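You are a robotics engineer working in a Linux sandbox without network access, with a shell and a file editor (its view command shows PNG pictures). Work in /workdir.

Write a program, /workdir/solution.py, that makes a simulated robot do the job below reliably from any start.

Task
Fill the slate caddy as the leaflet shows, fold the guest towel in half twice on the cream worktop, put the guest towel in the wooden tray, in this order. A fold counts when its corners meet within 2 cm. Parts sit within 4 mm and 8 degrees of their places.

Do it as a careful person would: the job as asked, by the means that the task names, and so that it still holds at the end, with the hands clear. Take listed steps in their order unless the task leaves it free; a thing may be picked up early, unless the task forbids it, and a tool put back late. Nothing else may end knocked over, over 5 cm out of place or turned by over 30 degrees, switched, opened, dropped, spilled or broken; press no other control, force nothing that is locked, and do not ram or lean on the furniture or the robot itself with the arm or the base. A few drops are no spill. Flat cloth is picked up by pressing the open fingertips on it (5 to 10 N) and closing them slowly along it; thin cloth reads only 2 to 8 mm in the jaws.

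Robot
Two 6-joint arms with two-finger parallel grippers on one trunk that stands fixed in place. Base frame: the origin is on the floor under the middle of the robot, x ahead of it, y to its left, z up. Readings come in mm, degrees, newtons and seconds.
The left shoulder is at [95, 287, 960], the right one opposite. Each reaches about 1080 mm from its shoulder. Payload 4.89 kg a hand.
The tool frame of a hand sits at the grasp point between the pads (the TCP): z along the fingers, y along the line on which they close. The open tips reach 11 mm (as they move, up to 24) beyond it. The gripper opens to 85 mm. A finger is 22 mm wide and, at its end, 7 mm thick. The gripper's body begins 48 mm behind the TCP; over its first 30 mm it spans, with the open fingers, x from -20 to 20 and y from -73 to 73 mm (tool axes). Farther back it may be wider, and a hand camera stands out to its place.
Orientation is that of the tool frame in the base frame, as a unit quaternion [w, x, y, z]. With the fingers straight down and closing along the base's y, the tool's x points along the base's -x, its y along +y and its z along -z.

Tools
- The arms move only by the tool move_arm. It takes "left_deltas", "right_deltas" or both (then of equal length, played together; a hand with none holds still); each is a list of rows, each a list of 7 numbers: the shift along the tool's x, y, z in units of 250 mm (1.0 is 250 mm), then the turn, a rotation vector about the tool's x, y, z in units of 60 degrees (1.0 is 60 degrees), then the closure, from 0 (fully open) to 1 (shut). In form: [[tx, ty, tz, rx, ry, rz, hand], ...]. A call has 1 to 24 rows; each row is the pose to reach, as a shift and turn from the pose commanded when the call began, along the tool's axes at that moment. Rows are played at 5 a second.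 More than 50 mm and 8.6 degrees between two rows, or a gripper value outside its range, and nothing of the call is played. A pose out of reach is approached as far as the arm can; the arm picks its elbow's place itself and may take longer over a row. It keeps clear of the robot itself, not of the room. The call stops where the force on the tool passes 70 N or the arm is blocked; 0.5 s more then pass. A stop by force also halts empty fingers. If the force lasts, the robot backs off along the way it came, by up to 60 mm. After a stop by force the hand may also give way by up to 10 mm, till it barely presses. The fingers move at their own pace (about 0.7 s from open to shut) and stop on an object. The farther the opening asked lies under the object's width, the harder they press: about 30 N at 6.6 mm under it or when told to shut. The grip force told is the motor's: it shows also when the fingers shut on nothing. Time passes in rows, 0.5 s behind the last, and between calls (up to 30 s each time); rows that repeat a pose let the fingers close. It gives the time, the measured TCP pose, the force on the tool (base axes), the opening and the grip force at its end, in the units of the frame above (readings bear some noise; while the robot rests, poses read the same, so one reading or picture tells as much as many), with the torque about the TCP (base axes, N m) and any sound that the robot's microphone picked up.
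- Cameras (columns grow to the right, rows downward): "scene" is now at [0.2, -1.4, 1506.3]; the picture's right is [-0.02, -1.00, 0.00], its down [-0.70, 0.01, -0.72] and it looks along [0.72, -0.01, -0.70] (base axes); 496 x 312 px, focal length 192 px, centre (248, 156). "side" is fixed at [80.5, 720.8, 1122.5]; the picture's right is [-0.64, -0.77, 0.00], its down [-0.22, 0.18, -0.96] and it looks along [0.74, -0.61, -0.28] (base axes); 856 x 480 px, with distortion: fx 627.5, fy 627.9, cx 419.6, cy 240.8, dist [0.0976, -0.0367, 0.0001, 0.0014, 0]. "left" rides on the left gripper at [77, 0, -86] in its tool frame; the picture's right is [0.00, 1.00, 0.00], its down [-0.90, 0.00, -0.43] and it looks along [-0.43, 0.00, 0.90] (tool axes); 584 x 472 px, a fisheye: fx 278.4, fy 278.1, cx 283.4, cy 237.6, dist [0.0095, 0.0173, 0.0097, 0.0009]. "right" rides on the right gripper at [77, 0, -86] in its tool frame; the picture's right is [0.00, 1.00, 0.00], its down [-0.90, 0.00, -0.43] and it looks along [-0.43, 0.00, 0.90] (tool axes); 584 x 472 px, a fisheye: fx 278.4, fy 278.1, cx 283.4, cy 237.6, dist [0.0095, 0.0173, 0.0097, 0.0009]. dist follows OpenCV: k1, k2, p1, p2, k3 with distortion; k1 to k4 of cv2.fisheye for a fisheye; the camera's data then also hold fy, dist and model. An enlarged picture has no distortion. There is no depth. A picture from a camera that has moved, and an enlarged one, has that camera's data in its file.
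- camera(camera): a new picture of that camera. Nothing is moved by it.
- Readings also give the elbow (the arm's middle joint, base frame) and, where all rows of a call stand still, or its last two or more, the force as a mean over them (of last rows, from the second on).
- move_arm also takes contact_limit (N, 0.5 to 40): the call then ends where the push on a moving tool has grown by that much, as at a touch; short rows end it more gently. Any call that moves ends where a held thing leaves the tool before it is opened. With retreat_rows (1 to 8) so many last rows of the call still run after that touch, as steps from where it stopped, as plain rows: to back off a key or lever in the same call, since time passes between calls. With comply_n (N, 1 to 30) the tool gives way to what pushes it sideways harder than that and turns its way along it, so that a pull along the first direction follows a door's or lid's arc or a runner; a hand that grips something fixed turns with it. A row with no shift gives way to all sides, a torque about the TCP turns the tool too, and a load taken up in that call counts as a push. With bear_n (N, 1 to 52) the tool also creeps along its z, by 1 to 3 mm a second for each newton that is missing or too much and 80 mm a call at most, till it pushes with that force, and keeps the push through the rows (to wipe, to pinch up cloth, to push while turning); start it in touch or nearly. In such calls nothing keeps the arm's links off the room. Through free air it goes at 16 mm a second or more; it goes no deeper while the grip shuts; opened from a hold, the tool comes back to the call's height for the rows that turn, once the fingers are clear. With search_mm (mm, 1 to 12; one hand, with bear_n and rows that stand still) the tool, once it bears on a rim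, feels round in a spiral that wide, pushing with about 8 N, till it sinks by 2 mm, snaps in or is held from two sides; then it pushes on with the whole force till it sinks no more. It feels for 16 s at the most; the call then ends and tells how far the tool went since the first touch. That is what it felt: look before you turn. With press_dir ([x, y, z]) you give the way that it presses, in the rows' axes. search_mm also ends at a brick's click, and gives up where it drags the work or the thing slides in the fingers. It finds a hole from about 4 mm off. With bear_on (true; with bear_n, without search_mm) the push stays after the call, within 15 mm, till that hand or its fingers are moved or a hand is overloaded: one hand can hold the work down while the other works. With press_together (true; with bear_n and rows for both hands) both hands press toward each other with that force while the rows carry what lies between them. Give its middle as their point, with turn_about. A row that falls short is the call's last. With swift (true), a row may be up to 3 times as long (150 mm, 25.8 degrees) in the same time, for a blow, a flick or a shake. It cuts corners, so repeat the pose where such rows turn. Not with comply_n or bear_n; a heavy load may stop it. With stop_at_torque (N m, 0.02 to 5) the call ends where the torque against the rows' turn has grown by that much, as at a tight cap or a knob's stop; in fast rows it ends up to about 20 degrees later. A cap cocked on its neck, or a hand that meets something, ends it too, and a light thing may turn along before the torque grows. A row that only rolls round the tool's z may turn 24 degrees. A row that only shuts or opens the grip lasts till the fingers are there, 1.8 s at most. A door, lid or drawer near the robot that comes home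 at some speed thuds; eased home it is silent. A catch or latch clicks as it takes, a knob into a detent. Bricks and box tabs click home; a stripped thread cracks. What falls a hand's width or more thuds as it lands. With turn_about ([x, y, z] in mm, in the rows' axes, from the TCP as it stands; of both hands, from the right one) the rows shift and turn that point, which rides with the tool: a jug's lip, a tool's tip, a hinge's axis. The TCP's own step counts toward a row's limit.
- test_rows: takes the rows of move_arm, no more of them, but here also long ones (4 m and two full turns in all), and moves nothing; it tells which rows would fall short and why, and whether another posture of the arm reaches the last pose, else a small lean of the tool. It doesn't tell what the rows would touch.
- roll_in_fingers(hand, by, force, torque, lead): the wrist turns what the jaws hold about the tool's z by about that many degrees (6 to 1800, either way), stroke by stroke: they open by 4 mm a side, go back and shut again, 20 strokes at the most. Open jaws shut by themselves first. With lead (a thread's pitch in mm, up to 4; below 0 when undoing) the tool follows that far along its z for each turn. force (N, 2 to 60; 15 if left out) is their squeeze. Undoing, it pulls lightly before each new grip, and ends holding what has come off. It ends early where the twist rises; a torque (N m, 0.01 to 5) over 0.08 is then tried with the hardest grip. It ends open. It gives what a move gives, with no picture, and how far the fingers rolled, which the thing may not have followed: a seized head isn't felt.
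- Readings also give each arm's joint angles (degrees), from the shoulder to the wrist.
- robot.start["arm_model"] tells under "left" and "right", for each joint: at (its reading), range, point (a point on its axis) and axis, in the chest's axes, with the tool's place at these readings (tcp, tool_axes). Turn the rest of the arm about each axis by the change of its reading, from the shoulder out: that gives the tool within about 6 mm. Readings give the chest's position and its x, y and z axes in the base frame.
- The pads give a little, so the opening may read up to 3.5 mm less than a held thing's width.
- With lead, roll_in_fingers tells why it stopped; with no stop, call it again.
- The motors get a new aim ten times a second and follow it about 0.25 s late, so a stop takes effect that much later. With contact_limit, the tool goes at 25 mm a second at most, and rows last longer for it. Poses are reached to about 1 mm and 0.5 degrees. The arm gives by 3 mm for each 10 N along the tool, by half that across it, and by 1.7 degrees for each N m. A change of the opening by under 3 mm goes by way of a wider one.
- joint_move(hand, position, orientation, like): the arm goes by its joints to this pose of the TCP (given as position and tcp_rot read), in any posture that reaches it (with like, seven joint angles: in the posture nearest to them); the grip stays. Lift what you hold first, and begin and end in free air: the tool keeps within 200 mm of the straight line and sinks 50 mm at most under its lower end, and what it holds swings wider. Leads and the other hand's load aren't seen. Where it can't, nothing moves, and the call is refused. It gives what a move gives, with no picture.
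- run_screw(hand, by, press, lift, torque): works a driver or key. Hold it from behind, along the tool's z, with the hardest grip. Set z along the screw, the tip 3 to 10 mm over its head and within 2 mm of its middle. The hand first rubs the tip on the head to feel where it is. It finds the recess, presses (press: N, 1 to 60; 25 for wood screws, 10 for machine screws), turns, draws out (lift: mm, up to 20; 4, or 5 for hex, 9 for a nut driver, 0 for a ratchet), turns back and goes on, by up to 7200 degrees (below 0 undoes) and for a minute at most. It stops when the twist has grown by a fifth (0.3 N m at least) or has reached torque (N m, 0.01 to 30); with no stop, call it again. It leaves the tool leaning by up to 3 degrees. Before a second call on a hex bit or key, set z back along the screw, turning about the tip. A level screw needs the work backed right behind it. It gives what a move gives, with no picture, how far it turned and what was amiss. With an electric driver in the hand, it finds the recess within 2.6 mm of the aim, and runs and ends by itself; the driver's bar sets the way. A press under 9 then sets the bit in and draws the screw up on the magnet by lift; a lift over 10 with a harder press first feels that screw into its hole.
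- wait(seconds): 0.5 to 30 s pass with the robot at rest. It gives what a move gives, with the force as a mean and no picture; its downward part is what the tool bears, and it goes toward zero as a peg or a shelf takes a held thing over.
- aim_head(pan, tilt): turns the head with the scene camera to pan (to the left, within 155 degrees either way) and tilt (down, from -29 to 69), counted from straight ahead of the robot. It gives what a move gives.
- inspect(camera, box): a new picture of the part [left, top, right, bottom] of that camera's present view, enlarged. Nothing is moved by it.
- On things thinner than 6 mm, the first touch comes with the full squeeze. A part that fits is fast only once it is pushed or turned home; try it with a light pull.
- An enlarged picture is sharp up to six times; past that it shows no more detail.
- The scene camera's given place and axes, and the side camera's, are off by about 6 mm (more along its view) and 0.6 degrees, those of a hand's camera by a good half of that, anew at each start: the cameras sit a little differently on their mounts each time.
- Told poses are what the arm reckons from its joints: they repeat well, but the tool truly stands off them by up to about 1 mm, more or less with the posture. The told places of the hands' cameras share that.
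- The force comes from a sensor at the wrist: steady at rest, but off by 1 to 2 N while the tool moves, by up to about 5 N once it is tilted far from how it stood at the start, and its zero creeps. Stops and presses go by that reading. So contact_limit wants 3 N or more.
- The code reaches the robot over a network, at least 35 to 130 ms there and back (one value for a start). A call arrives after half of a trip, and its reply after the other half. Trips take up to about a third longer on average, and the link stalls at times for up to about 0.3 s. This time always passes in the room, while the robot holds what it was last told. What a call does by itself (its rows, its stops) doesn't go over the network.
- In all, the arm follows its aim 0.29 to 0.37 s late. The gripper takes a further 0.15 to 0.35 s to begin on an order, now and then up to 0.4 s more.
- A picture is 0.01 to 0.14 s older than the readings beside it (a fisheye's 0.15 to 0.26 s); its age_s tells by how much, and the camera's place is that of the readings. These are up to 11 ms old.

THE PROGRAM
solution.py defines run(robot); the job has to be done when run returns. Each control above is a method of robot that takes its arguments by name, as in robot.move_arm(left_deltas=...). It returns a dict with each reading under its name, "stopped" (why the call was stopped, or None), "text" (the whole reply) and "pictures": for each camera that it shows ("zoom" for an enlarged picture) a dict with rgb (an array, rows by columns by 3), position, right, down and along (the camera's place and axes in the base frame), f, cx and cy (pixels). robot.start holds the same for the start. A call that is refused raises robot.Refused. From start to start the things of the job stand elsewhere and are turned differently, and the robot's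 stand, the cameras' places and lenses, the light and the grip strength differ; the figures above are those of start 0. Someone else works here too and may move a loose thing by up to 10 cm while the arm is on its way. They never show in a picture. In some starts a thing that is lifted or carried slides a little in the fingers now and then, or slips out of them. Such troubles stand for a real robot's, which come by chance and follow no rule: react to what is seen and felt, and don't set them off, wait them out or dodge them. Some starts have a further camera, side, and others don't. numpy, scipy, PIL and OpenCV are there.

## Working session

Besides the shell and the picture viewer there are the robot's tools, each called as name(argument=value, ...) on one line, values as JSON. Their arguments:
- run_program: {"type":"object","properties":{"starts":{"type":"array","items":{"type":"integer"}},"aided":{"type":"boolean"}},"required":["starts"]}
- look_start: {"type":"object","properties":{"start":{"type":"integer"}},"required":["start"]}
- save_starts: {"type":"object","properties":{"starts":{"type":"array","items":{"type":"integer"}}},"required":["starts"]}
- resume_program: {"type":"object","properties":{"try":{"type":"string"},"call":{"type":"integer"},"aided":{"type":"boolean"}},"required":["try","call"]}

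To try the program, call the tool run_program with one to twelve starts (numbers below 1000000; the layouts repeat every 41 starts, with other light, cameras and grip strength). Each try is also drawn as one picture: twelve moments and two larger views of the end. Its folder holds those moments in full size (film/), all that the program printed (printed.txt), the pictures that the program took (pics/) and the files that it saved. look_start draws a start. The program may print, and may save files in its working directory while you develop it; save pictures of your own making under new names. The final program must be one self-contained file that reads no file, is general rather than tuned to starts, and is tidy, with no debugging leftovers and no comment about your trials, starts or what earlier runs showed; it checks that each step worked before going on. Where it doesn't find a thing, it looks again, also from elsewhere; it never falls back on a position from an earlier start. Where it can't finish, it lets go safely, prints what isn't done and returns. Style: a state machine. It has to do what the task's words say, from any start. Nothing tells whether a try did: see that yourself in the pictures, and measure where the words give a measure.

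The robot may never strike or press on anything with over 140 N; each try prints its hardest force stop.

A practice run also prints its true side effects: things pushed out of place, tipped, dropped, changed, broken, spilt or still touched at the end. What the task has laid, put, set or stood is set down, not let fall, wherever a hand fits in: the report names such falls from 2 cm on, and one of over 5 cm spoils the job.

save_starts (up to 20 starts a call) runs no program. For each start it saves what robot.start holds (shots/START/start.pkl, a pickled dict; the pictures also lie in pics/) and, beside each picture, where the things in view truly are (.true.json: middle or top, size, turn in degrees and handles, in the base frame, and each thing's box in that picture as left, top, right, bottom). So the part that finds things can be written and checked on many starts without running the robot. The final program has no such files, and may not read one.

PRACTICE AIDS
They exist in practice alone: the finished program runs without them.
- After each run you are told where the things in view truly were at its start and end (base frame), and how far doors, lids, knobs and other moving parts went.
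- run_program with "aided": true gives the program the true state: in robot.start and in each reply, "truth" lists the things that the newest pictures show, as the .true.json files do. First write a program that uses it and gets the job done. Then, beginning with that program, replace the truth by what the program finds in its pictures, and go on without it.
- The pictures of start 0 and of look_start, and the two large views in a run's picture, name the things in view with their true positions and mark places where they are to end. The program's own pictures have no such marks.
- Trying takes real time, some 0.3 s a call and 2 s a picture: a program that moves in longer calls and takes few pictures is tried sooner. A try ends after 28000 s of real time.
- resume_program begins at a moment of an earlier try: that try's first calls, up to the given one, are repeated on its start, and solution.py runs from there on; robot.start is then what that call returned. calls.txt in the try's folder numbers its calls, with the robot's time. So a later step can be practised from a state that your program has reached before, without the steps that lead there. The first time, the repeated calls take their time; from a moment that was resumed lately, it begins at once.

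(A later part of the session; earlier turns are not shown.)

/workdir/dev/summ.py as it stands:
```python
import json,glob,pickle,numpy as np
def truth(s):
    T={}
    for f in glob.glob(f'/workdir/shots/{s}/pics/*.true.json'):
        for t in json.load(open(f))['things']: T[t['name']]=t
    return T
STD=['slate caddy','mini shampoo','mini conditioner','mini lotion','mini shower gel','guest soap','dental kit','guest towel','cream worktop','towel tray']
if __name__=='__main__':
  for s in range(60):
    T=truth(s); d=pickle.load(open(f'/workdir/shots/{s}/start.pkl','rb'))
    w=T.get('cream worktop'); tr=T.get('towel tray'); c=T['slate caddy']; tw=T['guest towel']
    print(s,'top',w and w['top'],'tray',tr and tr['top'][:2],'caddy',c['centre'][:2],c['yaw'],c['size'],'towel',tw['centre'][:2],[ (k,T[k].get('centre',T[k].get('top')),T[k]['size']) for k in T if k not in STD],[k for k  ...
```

```bash
cd /workdir; ls -R runs/004_start0; cat runs/004_start0/calls.txt; cut -c1-900 runs/004_start0/printed.txt | head -120
```

```text
runs/004_start0:
calls.txt
film
film.png
pics
printed.txt
solution.py

runs/004_start0/film:
00_0s.png
01_0s.png
02_0s.png
03_5s.png
04_5s.png
05_5s.png
06_5s.png
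07_5s.png
08_5s.png
09_10s.png
10_10s.png
11_10s.png

runs/004_start0/pics:
000_left.json
000_left.png
000_right.json
000_right.png
000_scene.json
000_scene.png
000_side.json
000_side.png
003_zoom.json
003_zoom.png
004_zoom.json
004_zoom.png
005_zoom.json
005_zoom.png
007_zoom.json
007_zoom.png
009_right.json
009_right.png
010_zoom.json
010_zoom.png
011_zoom.json
011_zoom.png
1 2.7 s move_arm
2 4.5 s move_arm
3 4.7 s inspect
4 4.8 s inspect
5 5.0 s inspect
6 5.2 s inspect
7 9.0 s move_arm
8 9.1 s camera
9 9.4 s inspect
10 9.6 s inspect
11 9.8 s test_rows
dict_keys(['stopped', 'text', 't', 'left_position', 'left_tcp_rot', 'left_force', 'left_ft_torque', 'left_grip_width', 'left_finger_force', 'left_joint angles', 'left_elbow', 'right_position', 'right_tcp_rot', 'right_force', 'right_ft_torque', 'right_grip_width', 'right_finger_force', 'right_joint angles', 'right_elbow', 'chest position', 'chest axes', 'head pan, tilt', 'truth', 'pictures', 'arm_model'])
['Refused', '__class__', '__delattr__', '__dict__', '__dir__', '__doc__', '__eq__', '__firstlineno__', '__format__', '__ge__', '__getattr__', '__getattribute__', '__getstate__', '__gt__', '__hash__', '__init__', '__init_subclass__', '__le__', '__lt__', '__module__', '__ne__', '__new__', '__reduce__', '__reduce_ex__', '__repr__', '__setattr__', '__sizeof__', '__static_attributes__', '__str__', '__subclasshook__', '__weakref__', '_answer', '_n', 'start']
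[{'name': 'slate caddy', 'centre': [807.0, 306.0, 753.0], 'size': [60.0, 270.0, 26.0], 'yaw': -85.0, 'tilt': 0, 'foot_top_z': [740.0, 766.0]}, {'name': 'mini shampoo', 'centre': [830.0, 526.0, 780.0], 'size': [28.0, 28.0, 81.0], 'yaw': 172.0, 'tilt': 0, 'foot_top_z': [740.0, 821.0]}, {'name': 'mini conditioner', 'centre': [709.0, 460.0, 780.0], 'size': [28.0, 28.0, 81.0], 'yaw': 136.0, 'tilt': 0, 'foot_top_z': [740.0, 821.0]}, {'name': 'mini lotion', 'centre': [757.0, 576.0, 780.0], 'size': [28.0, 28.0, 81.0], 'yaw': -74.0, 'tilt': 0, 'foot_top_z': [740.0, 821.0]}, {'name': 'mini shower gel', 'centre': [936.0, 408.0, 780.0], 'size': [28.0, 28.0, 81.0], 'yaw': 3.0, 'tilt': 0, 'foot_top_z': [740.0, 821.0]}, {'name': 'guest soap', 'centre': [857.0, 432.0, 770.0], 'size': [46.0, 24.0, 60.0], 'yaw': -27.0, 'tilt': 0, 'foot_top_z': [740.0, 800.0]}, {'name': 'dental kit', 'centre': [928.0, 143.
2.445214033126831 dict_keys(['stopped', 'text', 't', 'left_position', 'left_tcp_rot', 'left_force', 'left_ft_torque', 'left_grip_width', 'left_finger_force', 'left_joint angles', 'left_elbow', 'right_position', 'right_tcp_rot', 'right_force', 'right_ft_torque', 'right_grip_width', 'right_finger_force', 'right_joint angles', 'right_elbow', "right joints allow a turn about the tool's z of", 'chest position', 'chest axes', 'head pan, tilt', 'truth', 'pictures']) t: 2.7
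left_position: [618.0, 429.0, 1048.2]
left_tcp_rot: [0.0, 0.0, 1.0, 0.0]
left_force: [0.0, -0.5, 0.0]
left_ft_torque: [0.07, -0.02, 0.01]
left_grip_width: 85.3
left_finger_force: 0.0
left_joint angles: [-14.8, 8.2, 0.0, 95.2, 103.3, 90.0, -14.8]
left_elbow: [120.0, 429.0, 1381.0]
right_position: [550.2, -500.0, 1099.9]
right_tcp_rot: [0.001, 0.0, 1.0, 0.002]
right_force: [0.0, 0.7, -0.1]
right_ft_torque: [-0.11, 0.02, 0.0]
right_grip_width: 85.3
right_finger_force: 0.1
right_joint angles: [-25.0, -1.5, 0.0, 97.8, 96.2, 89.8, -25.0]
right_elbow: [53.1, -409.1, 1385.1]
right joints allow a turn about the tool's z of: [200.0, -150.0]
chest position: [-0.2, 0.1, 959.9]
chest axes: [[1.0, -0.0001, 0.0], [0.0001, 1.0, -0.0001], [0.0, 0.0001, 1.0]]
head pan, tilt: [-0.9, 44.1] dict_keys([])
t: 4.5
left_position: [500.0, 599.3, 1100.2]
left_tcp_rot: [0.002, 0.0, 1.0, -0.002]
left_force: [0.2, -0.4, -0.2]
left_ft_torque: [0.07, 0.02, -0.01]
left_grip_width: 85.3
left_finger_force: 0.0
left_joint angles: [-38.7, -4.6, 0.0, 100.7, 96.1, 89.8, -38.7]
left_elbow: [36.9, 393.1, 1384.0]
right_position: [550.2, -500.0, 1099.9]
right_tcp_rot: [0.0, 0.0, 1.0, 0.001]
right_force: [0.2, -0.2, 0.1]
right_ft_torque: [0.03, 0.04, -0.01]
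right_grip_width: 85.3
right_finger_force: 0.1
right_joint angles: [-24.9, -1.5, 0.0, 97.8, 96.3, 89.9, -24.9]
right_elbow: [53.1, -409.1, 1385.1]
left joints allow a turn about the tool's z of: [130.0, -210.0]
chest position: [-0.2, 0.0, 959.9]
chest axes: [[1.0, 0.0001, 0.0], [-0.0001, 1.0, 0.0001], [0.0, -0.0001, 1.0]]
head pan, tilt: [-0.9, 44.1]
5.20 times; it has an f, cx and cy of its own {'position': array([ 2.0000e-01, -1.3000e+00,  1.5063e+03]), 'right': array([-1.640e-02, -9.999e-01,  1.000e-04]), 'down': array([-0.6957,  0.0114, -0.7182]), 'along': array([ 0.7181, -0.0118, -0.6958]), 'f': 998.9, 'cx': 289.6, 'cy': 421.2, 'age_s': 0.126, 'rgb': (312, 496, 3)}
4.46 times; it has an f, cx and cy of its own {'position': array([ 2.0000e-01, -1.4000e+00,  1.5063e+03]), 'right': array([-0.0165, -0.9999,  0.    ]), 'down': array([-0.6957,  0.0115, -0.7182]), 'along': array([ 0.7181, -0.0118, -0.6958]), 'f': 856.2, 'cx': 595.7, 'cy': 182.7, 'age_s': 0.11, 'rgb': (312, 496, 3)}
4.13 times; it has an f, cx and cy of its own {'position': array([ 2.0000e-01, -1.4000e+00,  1.5063e+03]), 'right': array([-0.0165, -0.9999,  0.    ]), 'down': array([-0.6957,  0.0115, -0.7182]), 'along': array([ 0.7181, -0.0119, -0.6958]), 'f': 794.0, 'cx': 157.1, 'cy': 180.8, 'age_s': 0.121, 'rgb': (312, 496, 3)}
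1.65 times; it has an f, cx and cy of its own {'position': array([ 2.0000e-01, -1.4000e+00,  1.5063e+03]), 'right': array([-0.0165, -0.9999,  0.    ]), 'down': array([-0.6957,  0.0115, -0.7182]), 'along': array([ 0.7181, -0.0119, -0.6958]), 'f': 317.6, 'cx': 244.7, 'cy': 190.7, 'age_s': 0.128, 'rgb': (312, 496, 3)}
t: 9.0
left_position: [499.8, 599.8, 1100.2]
left_tcp_rot: [0.0, 0.0, 1.0, 0.0]
left_force: [-0.4, -0.6, 0.3]
left_ft_torque: [0.08, -0.08, 0.03]
left_grip_width: 85.3
left_finger_force: 0.0
left_joint angles: [-38.6, -4.6, 0.0, 100.6, 96.0, 90.0, -38.6]
left_elbow: [38.1, 392.8, 1384.0]
right_position: [799.2, 29.7, 998.9]
right_tcp_rot: [0.3, 0.0, 0.954, -0.002]
right_force: [-0.9, 0.8, 0.8]
right_ft_torque: [-0.11, -0.05, -0.03]
right_grip_width: 85.3
right_finger_force: 0.1
right_joint angles: [26.6, 42.0, 0.0, 67.6, 141.5, 104.9, 22.3]
right_elbow: [310.9, -286.0, 1276.1]
right joints allow a turn about the tool's z of: [150.0, -190.0]
chest position: [-0.2, 0.0, 959.9]
chest axes: [[1.0, 0.0001, 0.0], [-0.0001, 1.0, 0.0001], [0.0, -0.0001, 1.0]]
head pan, tilt: [-0.9, 44.1]
taken dict_keys(['stopped', 'text', 'taken', 'truth', 'pictures'])
1.09 times; it has an f, cx and cy of its own {'position': array([ 687.4,   29.7, 1025.2]), 'right': array([ 9.0e-04,  1.0e+00, -1.4e-03]), 'down': array([4.926e-01, 8.000e-04, 8.703e-01]), 'along': array([ 0.8703, -0.0015, -0.4926]), 'f': 303.9, 'cx': 277.8, 'cy': 360.1, 'age_s': 0.229, 'rgb': (584, 584, 3)}
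3.03 times; it has an f, cx and cy of its own {'position': array([ 687.5,   29.8, 1025.1]), 'right': array([ 9.0e-04,  1.0e+00, -1.4e-03]), 'down': array([4.926e-01, 8.000e-04, 8.703e-01]), 'along': array([ 0.8703, -0.0014, -0.4926]), 'f': 843.4, 'cx': 268.8, 'cy': 334.7, 'age_s': 0.243, 'rgb': (584, 584, 3)}
[{'name': 'slate caddy', 'centre': [807.0, 306.0, 753.0], 'size': [60.0, 270.0, 26.0], 'yaw': -85.0, 'tilt': 0, 'foot_top_z': [740.0, 766.0]}, {'name': 'mini shampoo', 'centre': [830.0, 526.0, 780.0], 'size': [28.0, 28.0, 81.0], 'yaw': 172.0, 'tilt': 0, 'foot_top_z': [740.0, 821.0]}, {'name': 'mini conditioner', 'centre': [709.0, 460.0, 780.0], 'size': [28.0, 28.0, 81.0], 'yaw': 136.0, 'tilt': 0, 'foot_top_z': [740.0, 821.0]}, {'name': 'mini lotion', 'centre': [757.0, 576.0, 780.0], 'size': [28.0, 28.0, 81.0], 'yaw': -74.0, 'tilt': 0, 'foot_top_z': [740.0, 821.0]}, {'name': 'mini shower gel', 'centre': [936.0, 408.0, 780.0], 'size': [28.0, 28.0, 81.0], 'yaw': 3.0, 'tilt': 0, 'foot_top_z': [740.0, 821.0]}, {'name': 'guest soap', 'centre': [857.0, 432.0, 770.0], 'size': [46.0, 24.0, 60.0], 'yaw': -27.0, 'tilt': 0, 'foot_top_z': [740.0, 800.0]}, {'name': 'dental kit', 'centre': [928.0, 143.
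{'stopped': None, 'text': 'right hand would fall short: row 2 (row 2: joint 3 at its end (1 is at the shoulder); short by 441.0 mm and 0.0 degrees; no clear posture reaches the last pose from here)', 'right hand would fall short': 'row 2 (row 2: joint 3 at its end (1 is at the shoulder); short by 441.0 mm and 0.0 degrees; no clear posture reaches the last pose from here)', 'truth': [{'name': 'slate caddy', 'centre': [807.0, 306.0, 753.0], 'size': [60.0, 270.0, 26.0], 'yaw': -85.0, 'tilt': 0, 'foot_top_z': [740.0, 766.0]}, {'name': 'mini shampoo', 'centre': [830.0, 526.0, 780.0], 'size': [28.0, 28.0, 81.0], 'yaw': 172.0, 'tilt': 0, 'foot_top_z': [740.0, 821.0]}, {'name': 'mini conditioner', 'centre': [709.0, 460.0, 780.0], 'size': [28.0, 28.0, 81.0], 'yaw': 136.0, 'tilt': 0, 'foot_top_z': [740.0, 821.0]}, {'name': 'mini lotion', 'centre': [757.0, 576.0, 780.0], 'size': [28.0, 28.0, 81.0],
```

View /workdir/runs/004_start0/film.png

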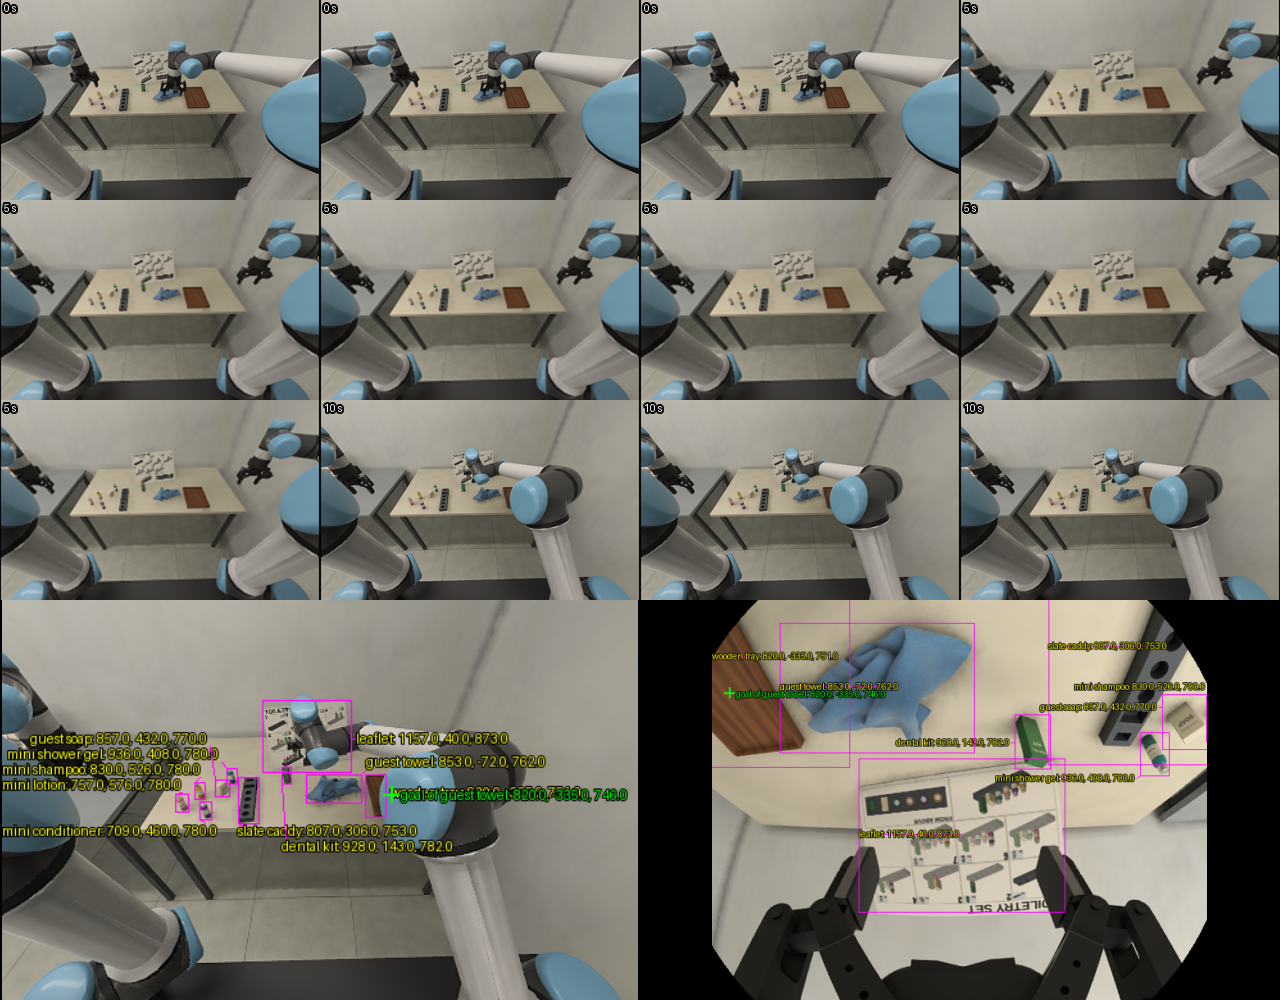

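```bash
cd /workdir; python3 -c "
from PIL import Image
d='runs/004_start0/pics/'
W=Image.new('RGB',(1600,1260))
W.paste(Image.open(d+'003_zoom.png').resize((992,624),Image.LANCZOS),(0,0))
W.paste(Image.open(d+'004_zoom.png'),(1000,0))
W.paste(Image.open(d+'005_zoom.png'),(1000,312))
W.paste(Image.open(d+'007_zoom.png'),(1100,630))
W.paste(Image.open(d+'010_zoom.png').rotate(180),(0,630))
W.paste(Image.open(d+'011_zoom.png').rotate(180),(520,630))
W.save('out/m.png')
"
```

```text
(no output)
```

View /workdir/out/m.png

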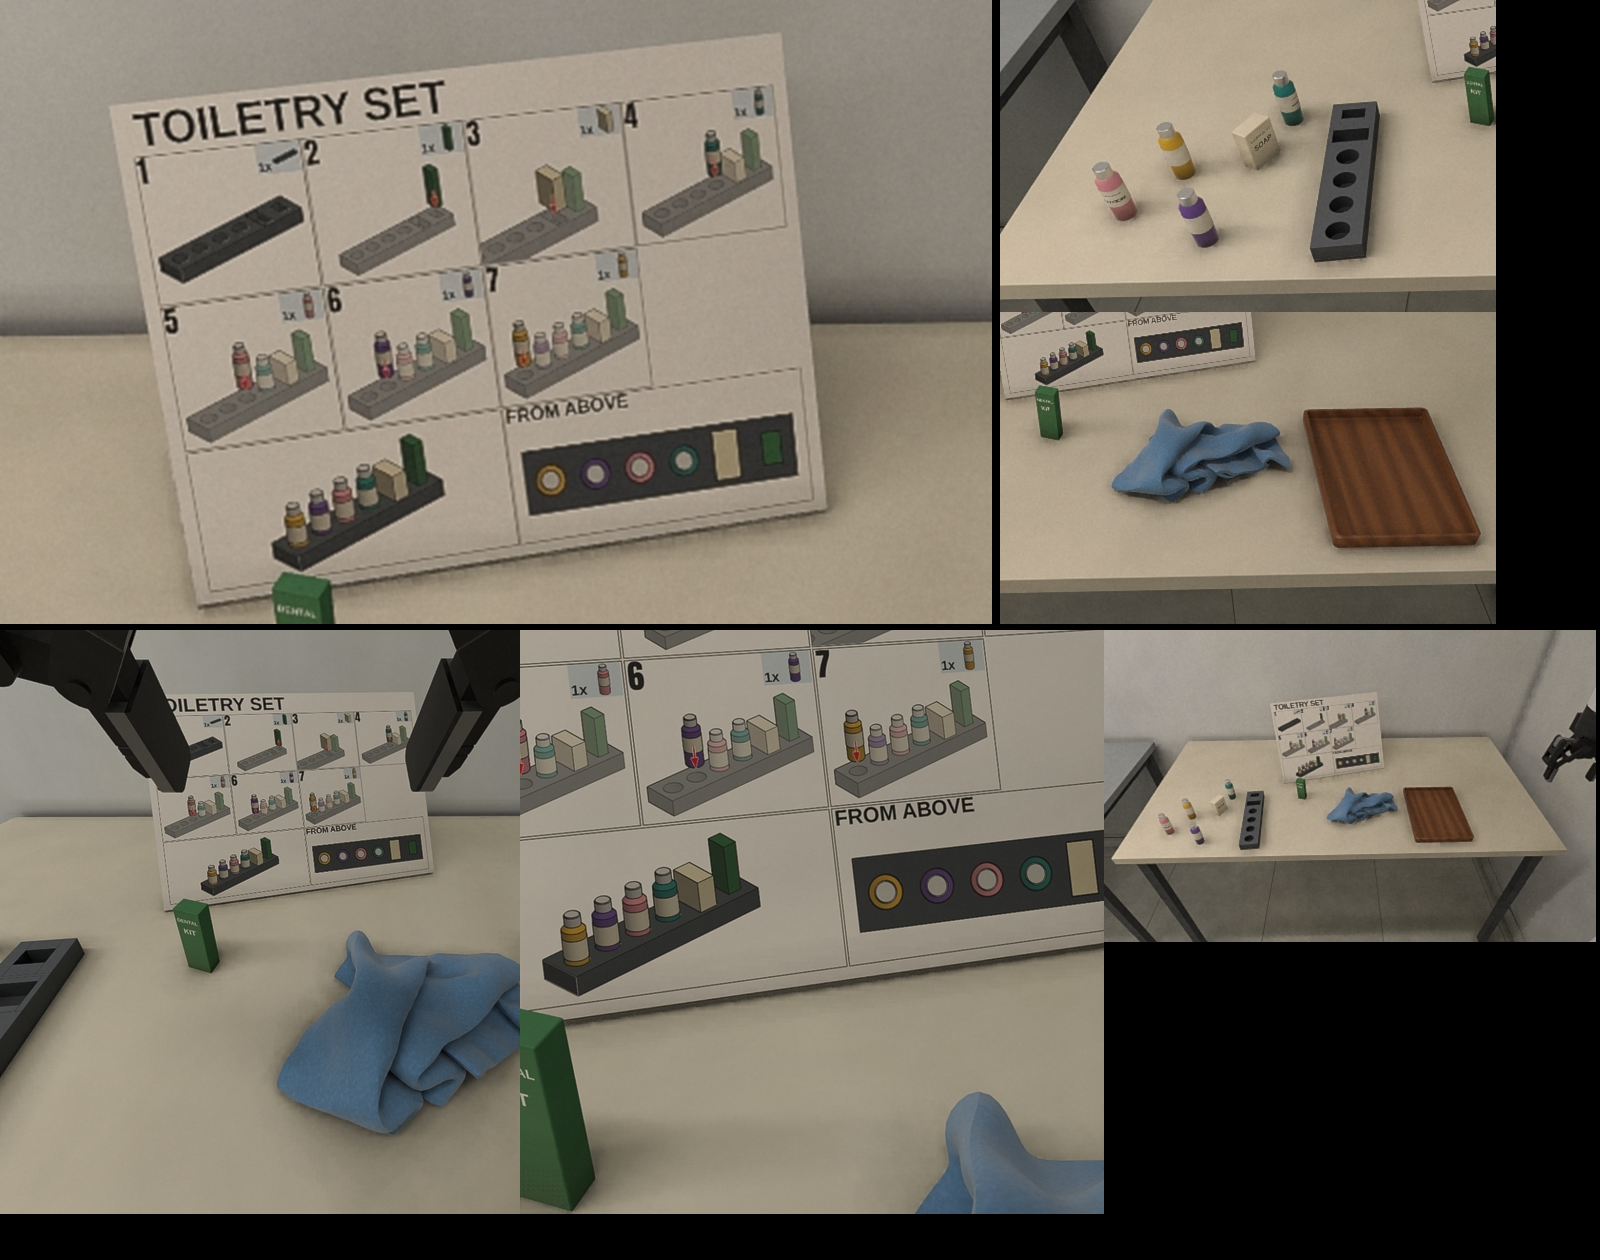

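```bash
cd /workdir
cat > dev/x0.py <<'E'
import numpy as np, pickle, time, os, sys, json
import cv2
from scipy.spatial.transform import Rotation as Rot
DOWN=np.diag([-1.,1,-1])
def Rq(q): return Rot.from_quat([q[1],q[2],q[3],q[0]]).as_matrix()
def rot(ax,deg): return Rot.from_euler(ax,deg,degrees=True).as_matrix()
def down(yaw=0): return rot('z',yaw)@DOWN
class Bot:
    def __init__(s,robot):
        s.robot=robot; s.r=robot.start; s.cmd={}; s.g={}
        s.truth={}
        s.note(s.r)
        for h in('left','right'):
            s.sync(h); s.g[h]=1. if s.r[h+'_finger_force']>3 else max(0,1-s.r[h+'_grip_width']/85)
    def note(s,r):
        for t in r.get('truth') or []: s.truth[t['name']]=t
        if 'left_position' in r: s.r=r
        return r
    def sync(s,h): s.cmd[h]=(np.array(s.r[h+'_position'],float),Rq(s.r[h+'_tcp_rot']))
    def pos(s,h): return np.array(s.r[h+'_position'],float)
    def play(s,paths,**kw):
        n=max(len(v) for v in paths.values())
        paths={h:v+[v[-1]]*(n-len(v)) for h,v in paths.items()}
        for i in range(0,n,24):
            a={}
            for h,v in paths.items():
                p0,R0=s.cmd[h]
                a[h+'_deltas']=[[float(x) for x in np.r_[R0.T@(np.array(p)-p0)/250,Rot.from_matrix(R0.T@R).as_rotvec(degrees=True)/60,g]] for p,R,g in v[i:i+24]]
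            r=s.note(s.robot.move_arm(**a,**kw))
            for h,v in paths.items():
                p,R,g=v[i:i+24][-1]; s.cmd[h]=(np.array(p,float),R); s.g[h]=g
                if r['stopped'] or 'bear_n' in kw: s.sync(h)
            if r['stopped']:
                print('STOP',r['stopped']); break
        return r
    def go(s,step=45,ang=8,n=1,hold=0,kw={},**goals):
        segs={}
        for h,wps in goals.items():
            if not isinstance(wps,list): wps=[wps]
            cur=(*s.cmd[h],s.g[h]); L=[]
            for w in wps:
                w=tuple(w)+(None,)*(3-len(w))
                nx=tuple(cur[i] if w[i] is None else w[i] for i in range(3)); nx=(np.array(nx[0],float),nx[1],nx[2])
                L.append((cur,nx)); cur=nx
            segs[h]=L
        paths={h:[] for h in goals}
        for k in range(max(len(v) for v in segs.values())):
            m=n
            for h,L in segs.items():
                if k<len(L):
                    a,b=L[k]
                    m=max(m,int(np.ceil(np.linalg.norm(b[0]-a[0])/step)),int(np.ceil(np.degrees(Rot.from_matrix(a[1].T@b[1]).magnitude())/ang)))
            for h,L in segs.items():
                a,b=L[k] if k<len(L) else (L[-1][1],)*2
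                w=Rot.from_matrix(a[1].T@b[1]).as_rotvec()
                for j in range(1,m+1):
                    t=j/m; paths[h].append((a[0]+(b[0]-a[0])*t,a[1]@Rot.from_rotvec(w*t).as_matrix(),a[2]+(b[2]-a[2])*t))
        for h in paths: paths[h]+=[paths[h][-1]]*hold
        return s.play(paths,**kw)
    def zoom(s,cam,p,rad):
        if cam not in s.__dict__.setdefault('cams',{}) or cam in('left','right'):
            s.cams[cam]=s.note(s.robot.camera(camera=cam))['pictures'][cam]
        c=s.cams[cam]; d=np.array(p)-c['position']; v=np.array([d@c['right'],d@c['down'],d@c['along']])
        if c.get('model')=='fisheye':
            th=np.arctan2(np.hypot(*v[:2]),v[2]); u=v[:2]/np.hypot(*v[:2])*th*c['f']; k=c['f']*rad/np.linalg.norm(v)
        else: u=v[:2]/v[2]*c['f']; k=c['f']*rad/v[2]
        u=u+[c['cx'],c['cy']]; H,W=c['rgb'].shape[:2]
        box=[int(max(0,u[0]-k)),int(max(0,u[1]-k)),int(min(W,u[0]+k)),int(min(H,u[1]+k))]
        return s.note(s.robot.inspect(camera=cam,box=box))['pictures']['zoom']
    def st(s,tag=''):
        r=s.r
        print(tag,'t',r['t'],*[f"{h[0]} {r[h+'_position']} F{r[h+'_force']} w{r[h+'_grip_width']} f{r[h+'_finger_force']}" for h in('left','right')])
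    def tw(s,tag=''):
        t=s.truth['guest towel']; print(tag,'towel',t['centre'],'own',t['own_corners'],'open',t['lies_open'],'top',t['top_z'],{k:v for k,v in t.items() if k not in('name','centre','own_corners','lies_open','top_z','corners','box')})
    def snap(s,tag,p,rad=250,cams=('scene','side')):
        for c in cams: s.zoom(c,p,rad)
        s.st(tag); s.tw(tag)
E
cat > dev/e1.py <<'E'
def run(robot):
    b=Bot(robot)
    b.go(left=([550,550,1100],),right=([550,-450,1100],))
    b.snap('init',[800,0,760])
    t=b.truth['guest towel']; C=np.array(t['own_corners'])
    c=C[np.argmin(C[:,1])]; m=np.array(t['centre'])
    d=(m-c)[:2]; d/=np.linalg.norm(d)
    p=c[:2]+d*15
    yaw=np.degrees(np.arctan2(d[1],d[0]))-90
    print(c,yaw)
    b.go(right=([*p,900],down(yaw),0.4))
    b.zoom('right',[*m[:2],750],170)
    b.go(right=([*p,790],))
    t0=time.time()
    b.go(right=([*p,750],),kw=dict(contact_limit=5)); b.st('touch'); print(b.r['text'][:100])
    b.go(right=(None,None,1.),n=8,hold=2,kw=dict(bear_n=7)); b.st('pinch')
    print(time.time()-t0)
    b.snap('pinched',[*p,760],100)
    b.go(right=([*p,850],))
    b.snap('lift1',[*p,800],200)
    b.go(right=([780,-20,1250],down(0)))
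    b.note(robot.wait(seconds=1.5))
    b.snap('lift2',[780,-20,1000],300)
    b.go(right=(None,down(90)))
    b.note(robot.wait(seconds=1.5))
    b.snap('lift3',[780,-20,1000],300)
    print(time.time()-t0)
E
cat > dev/mont.py <<'E'
import sys,glob,os
from PIL import Image,ImageDraw
# usage: mont.py dir pattern cols width [first last]
d,pat,cols,w=sys.argv[1],sys.argv[2],int(sys.argv[3]),int(sys.argv[4])
if d=='last': d=sorted(glob.glob('/workdir/runs/*'),key=os.path.getmtime)[-1]
elif not os.path.isdir(d): d=glob.glob(f'/workdir/runs/{d}*')[0]
fs=sorted(sum([glob.glob(d+'/'+p) for p in pat.split(',')],[]))
if len(sys.argv)>5: fs=fs[int(sys.argv[5]):int(sys.argv[6])]
ims=[Image.open(f).convert('RGB') for f in fs]
ims=[m.resize((w,int(m.height*w/m.width)),Image.LANCZOS) for m in ims]
rows=[ims[i:i+cols] for i in range(0,len(ims),cols)]
H=[max(m.height for m in r) for r in rows]
W=Image.new('RGB',(w*cols,sum(H)));D=ImageDraw.Draw(W);k=0
for i,r in enumerate(rows):
    for j,m in enumerate(r):
        W.paste(m,(j*w,sum(H[:i])));D.text((j*w+3,sum(H[:i])+2),os.path.basename(fs[k])[:-4],fill=(255,0,0));k+=1
W.save('/workdir/out/m.png');print(d,len(fs),W.size)
E
cat dev/x0.py dev/e1.py > solution.py
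```

```text
(no output)
```

run_program(starts=[4], aided=true)

```text
start 4: the program ran to its end; ended at 30 s after 24 calls; force stops 0; side effects: hk towel is still touched; picture: runs/005_start4/film.png
truly, at the start (base frame, mm): slate caddy middle [760.0, 241.0, 753.0], turned -99.0 degrees; mini shampoo middle [743.0, 537.0, 780.0], turned 57.0 degrees; mini conditioner middle [727.0, 596.0, 780.0], turned -145.0 degrees; mini lotion middle [920.0, 449.0, 780.0], turned -66.0 degrees; mini shower gel middle [785.0, 404.0, 780.0], turned -120.0 degrees; guest soap middle [699.0, 376.0, 770.0], turned -136.0 degrees; dental kit middle [857.0, 388.0, 782.0], turned -133.0 degrees; guest towel middle [797.0, 33.0, 761.0], its own corners [[800.0, 125.0, 743.0], [758.0, -7.0, 743.0], [785.0, -109.0, 763.0], [862.0, 99.0, 744.0]], 27% lying open; cream worktop top [955.0, 0.0, 740.0], turned -90.0 degrees; towel tray top [770.0, -335.0, 746.0], turned -90.0 degrees; wooden tray middle [770.0, -335.0, 751.0], turned -90.0 degrees
truly, at the end (base frame, mm): slate caddy middle [760.0, 241.0, 753.0], turned -99.0 degrees; mini shampoo middle [743.0, 537.0, 780.0], turned 57.0 degrees; mini conditioner middle [727.0, 596.0, 780.0], turned -145.0 degrees; mini lotion middle [920.0, 449.0, 780.0], turned -66.0 degrees; mini shower gel middle [785.0, 404.0, 780.0], turned -120.0 degrees; guest soap middle [699.0, 376.0, 770.0], turned -136.0 degrees; dental kit middle [857.0, 388.0, 782.0], turned -133.0 degrees; guest towel middle [785.0, -5.0, 891.0], its own corners [[811.0, 77.0, 743.0], [765.0, -73.0, 899.0], [781.0, -38.0, 1115.0], [884.0, -66.0, 764.0]], 14% lying open; cream worktop top [955.0, 0.0, 740.0], turned -90.0 degrees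; towel tray top [770.0, -335.0, 746.0], turned -90.0 degrees
init t 2.5 l [549.3, 550.2, 1100.3] F[-0.6, -0.3, -0.2] w85.2 f0.0 r [549.3, -449.5, 1099.9] F[0.2, 0.5, -0.2] w85.2 f0.0
init towel [797.0, 33.0, 761.0] own [[800.0, 125.0, 743.0], [758.0, -7.0, 743.0], [785.0, -109.0, 763.0], [862.0, 99.0, 744.0]] open 0.27 top 799.0 {}
[ 785. -109.  763.] -4.830419958289937
STOP stopped in row 1 (right hand): the force on the tool changed by as much as was asked; the commanded pose now lies on the row's line, as far along as the tool got
touch t 9.4 l [549.2, 549.9, 1100.3] F[-0.8, -0.2, 0.1] w85.2 f0.0 r [786.9, -94.1, 764.2] F[-0.7, -0.8, 2.7] w51.2 f0.4
t: 9.4
left_position: [549.2, 549.9, 1100.3]
left_tcp_rot: [-0.001, 0.0, 1.0, -0.001]
left_force: [-
pinch t 18.3 l [549.0, 549.9, 1100.4] F[0.4, 0.4, -0.1] w85.2 f0.0 r [787.1, -93.0, 766.9] F[-1.4, 1.1, 7.7] w7.5 f4.1
22.70427131652832
pinched t 18.3 l [549.0, 549.9, 1100.4] F[0.4, 0.4, -0.1] w85.2 f0.0 r [787.1, -93.0, 766.9] F[-1.4, 1.1, 7.7] w7.5 f4.1
pinched towel [798.0, 25.0, 760.0] own [[800.0, 125.0, 743.0], [752.0, -13.0, 743.0], [787.0, -95.0, 747.0], [862.0, 99.0, 747.0]] open 0.28 top 796.0 {}
lift1 t 20.2 l [549.3, 549.8, 1100.3] F[0.3, 0.1, 0.3] w85.2 f0.0 r [785.5, -94.9, 847.0] F[0.5, 0.1, -0.9] w4.0 f27.3
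lift1 towel [799.0, 20.0, 767.0] own [[800.0, 125.0, 743.0], [748.0, -14.0, 743.0], [785.0, -96.0, 827.0], [862.0, 99.0, 748.0]] open 0.29 top 845.0 {}
lift2 t 24.6 l [549.3, 550.1, 1100.3] F[-0.1, 0.4, 0.2] w85.2 f0.1 r [779.6, -39.5, 1135.4] F[0.5, -0.3, -1.0] w4.0 f27.2
lift2 towel [797.0, -16.0, 894.0] own [[812.0, 77.0, 743.0], [759.0, -77.0, 897.0], [780.0, -40.0, 1116.0], [885.0, -70.0, 756.0]] open 0.14 top 1134.0 {}
lift3 t 29.9 l [549.3, 549.9, 1100.3] F[0.6, -0.1, 0.0] w85.2 f0.0 r [779.7, -39.9, 1134.6] F[0.2, -0.1, -0.8] w4.0 f27.4
lift3 towel [785.0, -5.0, 891.0] own [[811.0, 77.0, 743.0], [765.0, -73.0, 899.0], [781.0, -38.0, 1115.0], [884.0, -66.0, 764.0]] open 0.14 top 1133.0 {}
56.463021993637085
```

```bash
cd /workdir; python3 dev/mont.py last 'pics/*zoom.png' 4 420
```

```text
/workdir/runs/005_start4 11 (1680, 948)
```

View /workdir/out/m.png

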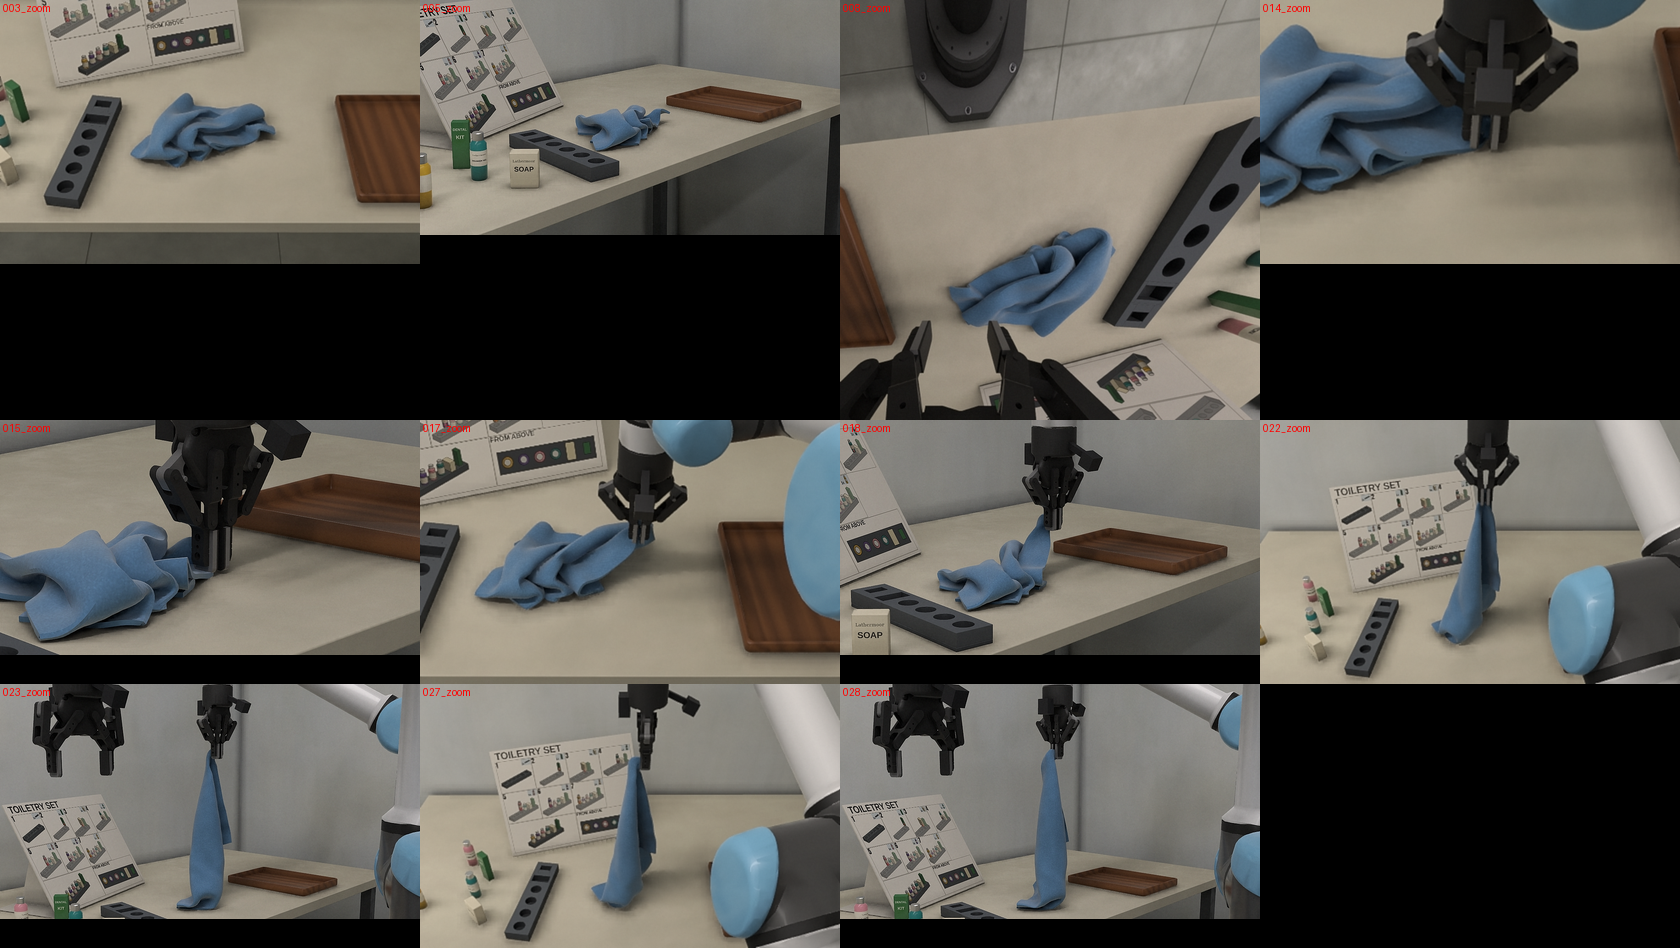

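```bash
cd /workdir; cat > dev/t_kin.py <<'E'
import pickle,numpy as np
from scipy.spatial.transform import Rotation as Rot
def Rq(q): return Rot.from_quat([q[1],q[2],q[3],q[0]]).as_matrix()
def solve(hand,p,R):
    s=1 if hand=='right' else -1
    base=np.array([60,-420*s,960.]); z=R[:,2]
    W=p-242*z; d=W-base
    az=np.arctan2(d[1],d[0])-np.arcsin(s*127/np.hypot(d[0],d[1]))
    u=np.array([np.cos(az),np.sin(az),0]); n=np.array([-u[1],u[0],0])
    a=np.cross(z,n); a/=np.linalg.norm(a)
    w1=W-s*127*n-100*a-base
    r,h=w1@u,w1[2]; L=np.hypot(r,h)
    el=np.arccos((L*L-425**2-392**2)/(2*425*392))
    sh=np.pi/2-np.arctan2(h,r)-np.arctan2(392*np.sin(el),425+392*np.cos(el))
    pitch=np.arctan2(a[2],a@u)
    j5=sh+el+pitch
    j6=np.arccos(-s*z@n)
    j7=np.arctan2(np.cross(a,-R[:,0])@z,-a@R[:,0])
    return np.degrees([s*az,sh,el,j5,j6,s*j7])
for s in range(0,60,7):
    d=pickle.load(open(f'shots/{s}/start.pkl','rb'))
    for h in('left','right'):
        m=d['arm_model'][h]; P=np.array(m['point'])
        print(s,h,P[0],np.round([np.linalg.norm(P[4]-P[3]),np.linalg.norm(P[5]-P[4]),np.linalg.norm(P[6]-P[5]),np.linalg.norm(np.array(m['tcp'])-P[6])],1),d['chest position'],d[h+'_joint angles'],solve(h,np.array(d[h+'_position']),Rq(d[h+'_tcp_rot'])).round(1))
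print(solve('right',np.array([799.2, 29.7, 998.9]),Rq([0.3, 0.0, 0.954, -0.002])),[26.6, 42.0, 0.0, 67.6, 141.5, 104.9, 22.3])
E
python3 dev/t_kin.py; python3 - <<'E'
import sys; sys.path.insert(0,'/workdir/dev')
from summ import truth
import numpy as np
for s in range(41):
    T=truth(s); tr=np.array(T['towel tray']['top'][:2]); 
    c=T['slate caddy']; a=np.radians(c['yaw']); 
    ext=abs(np.sin(a))*30+abs(np.cos(a))*135
    tw=T['guest towel']; oc=(np.array(tw['own_corners'])-tw['centre'])[:,:2].astype(int).tolist()
    far=max(np.hypot(T[k]['centre'][0]-60,T[k]['centre'][1]-420) for k in T if 'mini' in k or k in('guest soap','dental kit'))
    P=np.array([T[k]['centre'][:2] for k in T if 'mini' in k or k in('guest soap','dental kit')])
    dm=min(np.linalg.norm(P[i]-P[j]) for i in range(6) for j in range(i))
    ends=[np.array(c['centre'][:2])+k*110*np.array([-np.sin(a),np.cos(a)]) for k in(1,-1)]
    print(s,'gap',round(c['centre'][1]-ext-tr[1]-95),'far',round(far),'caddyfar',round(max(np.hypot(e[0]-60,e[1]-420) for e in ends)),'mind',round(dm),oc)
E
```

```text
0 left [ 60. 420.   0.] [392.1 127.  141.4 142.1] [-0.2, 0.0, 959.9] [-14.8, 8.2, 0.0, 95.2, 103.3, 90.0, -14.8] [-14.1   8.4  94.9 103.3  90.  -14.1]
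0 right [  60. -420.    0.] [392.  127.  141.4 142. ] [-0.2, 0.0, 959.9] [21.1, 14.3, 0.0, 92.3, 106.7, 90.0, 21.1] [ 21.8  14.5  92.1 106.6  90.   21.8]
7 left [ 60. 420.   0.] [392.  127.  141.4 142. ] [-0.1, 0.2, 959.8] [-23.6, 4.7, 0.0, 98.9, 103.6, 89.9, -23.7] [-22.8   4.9  98.7 103.6  90.1 -22.9]
7 right [  60. -420.    0.] [391.9 127.  141.4 142. ] [-0.1, 0.2, 959.8] [15.9, 8.0, 0.0, 95.9, 103.8, 90.0, 15.9] [ 16.6   8.2  95.6 103.8  90.   16.7]
14 left [ 60. 420.   0.] [392.  127.  141.5 142. ] [0.1, 0.0, 959.9] [-2.3, 7.2, 0.0, 99.4, 106.6, 90.0, -2.2] [ -1.5   7.4  99.1 106.5  90.   -1.4]
14 right [  60. -420.    0.] [392.  126.9 141.4 142.1] [0.1, 0.0, 959.9] [7.3, -1.1, 0.0, 104.7, 103.7, 90.0, 7.3] [  8.1  -0.8 104.5 103.7  90.    8.1]
21 left [ 60. 420.   0.] [392.  127.  141.4 142.1] [0.1, 0.1, 960.1] [-13.4, 7.9, 0.0, 96.6, 104.4, 90.0, -13.4] [-12.6   8.1  96.3 104.4  90.  -12.6]
21 right [  60. -420.    0.] [392.  127.1 141.4 142.1] [0.1, 0.1, 960.1] [22.2, 13.9, 0.0, 84.6, 98.6, 90.0, 22.3] [22.9 14.1 84.4 98.5 90.1 22.9]
28 left [ 60. 420.   0.] [392.1 127.  141.4 142. ] [0.1, 0.1, 959.9] [-19.9, 5.7, 0.0, 101.6, 107.3, 90.0, -19.9] [-19.1   5.9 101.3 107.2  90.  -19.1]
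28 right [  60. -420.    0.] [392.  127.  141.3 142.1] [0.1, 0.1, 959.9] [7.6, 18.7, 0.0, 81.7, 100.3, 90.0, 7.6] [  8.2  18.9  81.4 100.2  90.    8.2]
35 left [ 60. 420.   0.] [392.  126.9 141.4 142.1] [-0.1, 0.2, 960.1] [-3.4, -0.1, 0.0, 99.8, 99.7, 90.0, -3.5] [-2.6  0.2 99.5 99.6 90.  -2.7]
35 right [  60. -420.    0.] [392.  127.  141.5 142. ] [-0.1, 0.2, 960.1] [16.9, 15.8, 0.0, 93.6, 109.5, 90.0, 17.0] [ 17.6  16.   93.4 109.5  90.   17.7]
42 left [ 60. 420.   0.] [392.  127.  141.4 142. ] [-0.1, -0.1, 960.0] [-8.1, 12.6, 0.0, 91.9, 104.5, 90.0, -8.2] [ -7.4  12.8  91.7 104.4  90.   -7.4]
42 right [  60. -420.    0.] [392.  127.  141.4 142.1] [-0.1, -0.1, 960.0] [11.5, 9.8, 0.0, 98.3, 108.1, 90.0, 11.5] [ 12.2  10.   98.1 108.1  90.   12.2]
49 left [ 60. 420.   0.] [392.  127.  141.4 142.1] [-0.1, -0.1, 960.2] [-59.5, -12.3, 0.0, 123.1, 110.6, 90.0, -59.5] [-58.5 -11.9 122.8 110.8  90.1 -58.5]
49 right [  60. -420.    0.] [391.9 127.1 141.4 142. ] [-0.1, -0.1, 960.2] [19.8, 17.1, 0.0, 81.6, 98.6, 90.0, 19.8] [20.4 17.3 81.3 98.5 90.  20.4]
56 left [ 60. 420.   0.] [392.  127.  141.4 142. ] [-0.1, -0.1, 960.0] [-2.4, 20.0, 0.0, 80.9, 100.9, 90.0, -2.4] [ -1.7  20.2  80.6 100.9  90.   -1.7]
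56 right [  60. -420.    0.] [392.  127.  141.4 142. ] [-0.1, -0.1, 960.0] [9.5, 0.4, 0.0, 98.6, 98.9, 90.0, 9.5] [10.3  0.6 98.4 99.  90.  10.3]
[ 27.1392334   42.17696983  67.22890986 141.16283796  74.66472231
  22.753006  ] [26.6, 42.0, 0.0, 67.6, 141.5, 104.9, 22.3]
0 gap 504 far 911 caddyfar 863 mind 83 [[5, 89], [-35, -42], [-22, -130], [56, 68]]
1 gap 363 far 942 caddyfar 914 mind 62 [[29, 80], [-48, -29], [-60, -114], [72, 44]]
2 gap 435 far 883 caddyfar 894 mind 61 [[36, 85], [-48, -24], [-69, -112], [82, 43]]
3 gap 365 far 890 caddyfar 965 mind 84 [[1, 91], [-35, -43], [-21, -129], [59, 71]]
4 gap 430 far 860 caddyfar 832 mind 61 [[3, 92], [-39, -40], [-12, -142], [65, 66]]
5 gap 368 far 853 caddyfar 890 mind 58 [[41, 83], [-52, -20], [-79, -107], [81, 32]]
6 gap 477 far 895 caddyfar 877 mind 53 [[54, 76], [-54, -12], [-91, -94], [87, 23]]
7 gap 457 far 905 caddyfar 847 mind 72 [[13, 86], [-38, -38], [-18, -141], [58, 60]]
8 gap 388 far 875 caddyfar 701 mind 58 [[70, 57], [-53, -4], [-106, -72], [95, 10]]
9 gap 434 far 880 caddyfar 851 mind 82 [[53, 71], [-55, -10], [-94, -89], [85, 21]]
10 gap 384 far 847 caddyfar 894 mind 58 [[36, 85], [-48, -24], [-69, -112], [82, 43]]
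11 gap 406 far 909 caddyfar 973 mind 84 [[18, 83], [-42, -37], [-42, -124], [67, 57]]
12 gap 394 far 885 caddyfar 936 mind 74 [[19, 83], [-44, -34], [-48, -121], [67, 54]]
13 gap 453 far 829 caddyfar 833 mind 54 [[9, 109], [-43, -34], [-42, -130], [64, 65]]
14 gap 393 far 841 caddyfar 936 mind 67 [[36, 85], [-48, -24], [-69, -112], [82, 43]]
15 gap 377 far 928 caddyfar 888 mind 74 [[18, 88], [-44, -35], [-37, -139], [62, 56]]
16 gap 424 far 863 caddyfar 871 mind 56 [[29, 78], [-48, -29], [-62, -111], [74, 47]]
17 gap 369 far 804 caddyfar 834 mind 61 [[67, 62], [-53, -4], [-102, -77], [99, 2]]
18 gap 421 far 912 caddyfar 893 mind 82 [[59, 65], [-54, -11], [-96, -89], [88, 18]]
19 gap 367 far 817 caddyfar 845 mind 59 [[36, 85], [-48, -24], [-69, -112], [82, 43]]
20 gap 494 far 885 caddyfar 894 mind 70 [[-3, 91], [-36, -42], [-9, -139], [60, 73]]
21 gap 421 far 921 caddyfar 866 mind 73 [[19, 86], [-43, -35], [-44, -125], [61, 52]]
22 gap 396 far 895 caddyfar 939 mind 61 [[43, 84], [-52, -18], [-79, -103], [85, 34]]
23 gap 453 far 899 caddyfar 823 mind 78 [[32, 80], [-46, -30], [-59, -117], [77, 48]]
24 gap 383 far 885 caddyfar 941 mind 89 [[36, 85], [-48, -24], [-69, -112], [82, 43]]
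25 gap 471 far 839 caddyfar 883 mind 72 [[66, 62], [-56, 0], [-107, -69], [96, 0]]
26 gap 392 far 913 caddyfar 915 mind 79 [[46, 72], [-53, -16], [-86, -99], [85, 28]]
27 gap 515 far 841 caddyfar 877 mind 50 [[25, 82], [-44, -34], [-49, -123], [57, 46]]
28 gap 374 far 895 caddyfar 877 mind 61 [[36, 85], [-48, -24], [-69, -112], [82, 43]]
29 gap 410 far 849 caddyfar 920 mind 84 [[36, 85], [-48, -24], [-69, -112], [82, 43]]
30 gap 446 far 914 caddyfar 903 mind 71 [[35, 80], [-51, -23], [-75, -104], [75, 39]]
31 gap 469 far 919 caddyfar 920 mind 94 [[19, 85], [-43, -35], [-43, -127], [57, 53]]
32 gap 482 far 926 caddyfar 856 mind 70 [[49, 76], [-53, -14], [-89, -98], [83, 28]]
33 gap 498 far 878 caddyfar 929 mind 69 [[20, 82], [-39, -39], [-40, -122], [67, 59]]
34 gap 499 far 837 caddyfar 853 mind 71 [[41, 82], [-52, -22], [-77, -104], [82, 34]]
35 gap 485 far 838 caddyfar 833 mind 57 [[12, 85], [-38, -39], [-20, -142], [56, 61]]
36 gap 398 far 912 caddyfar 841 mind 90 [[62, 61], [-53, -6], [-100, -82], [97, 8]]
37 gap 510 far 892 caddyfar 854 mind 65 [[-2, 90], [-33, -44], [-3, -142], [52, 67]]
38 gap 388 far 917 caddyfar 886 mind 72 [[69, 59], [-52, 0], [-108, -72], [99, 0]]
39 gap 375 far 894 caddyfar 929 mind 68 [[36, 85], [-48, -24], [-69, -112], [82, 43]]
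40 gap 395 far 912 caddyfar 866 mind 68 [[38, 80], [-47, -26], [-67, -110], [75, 49]]
```

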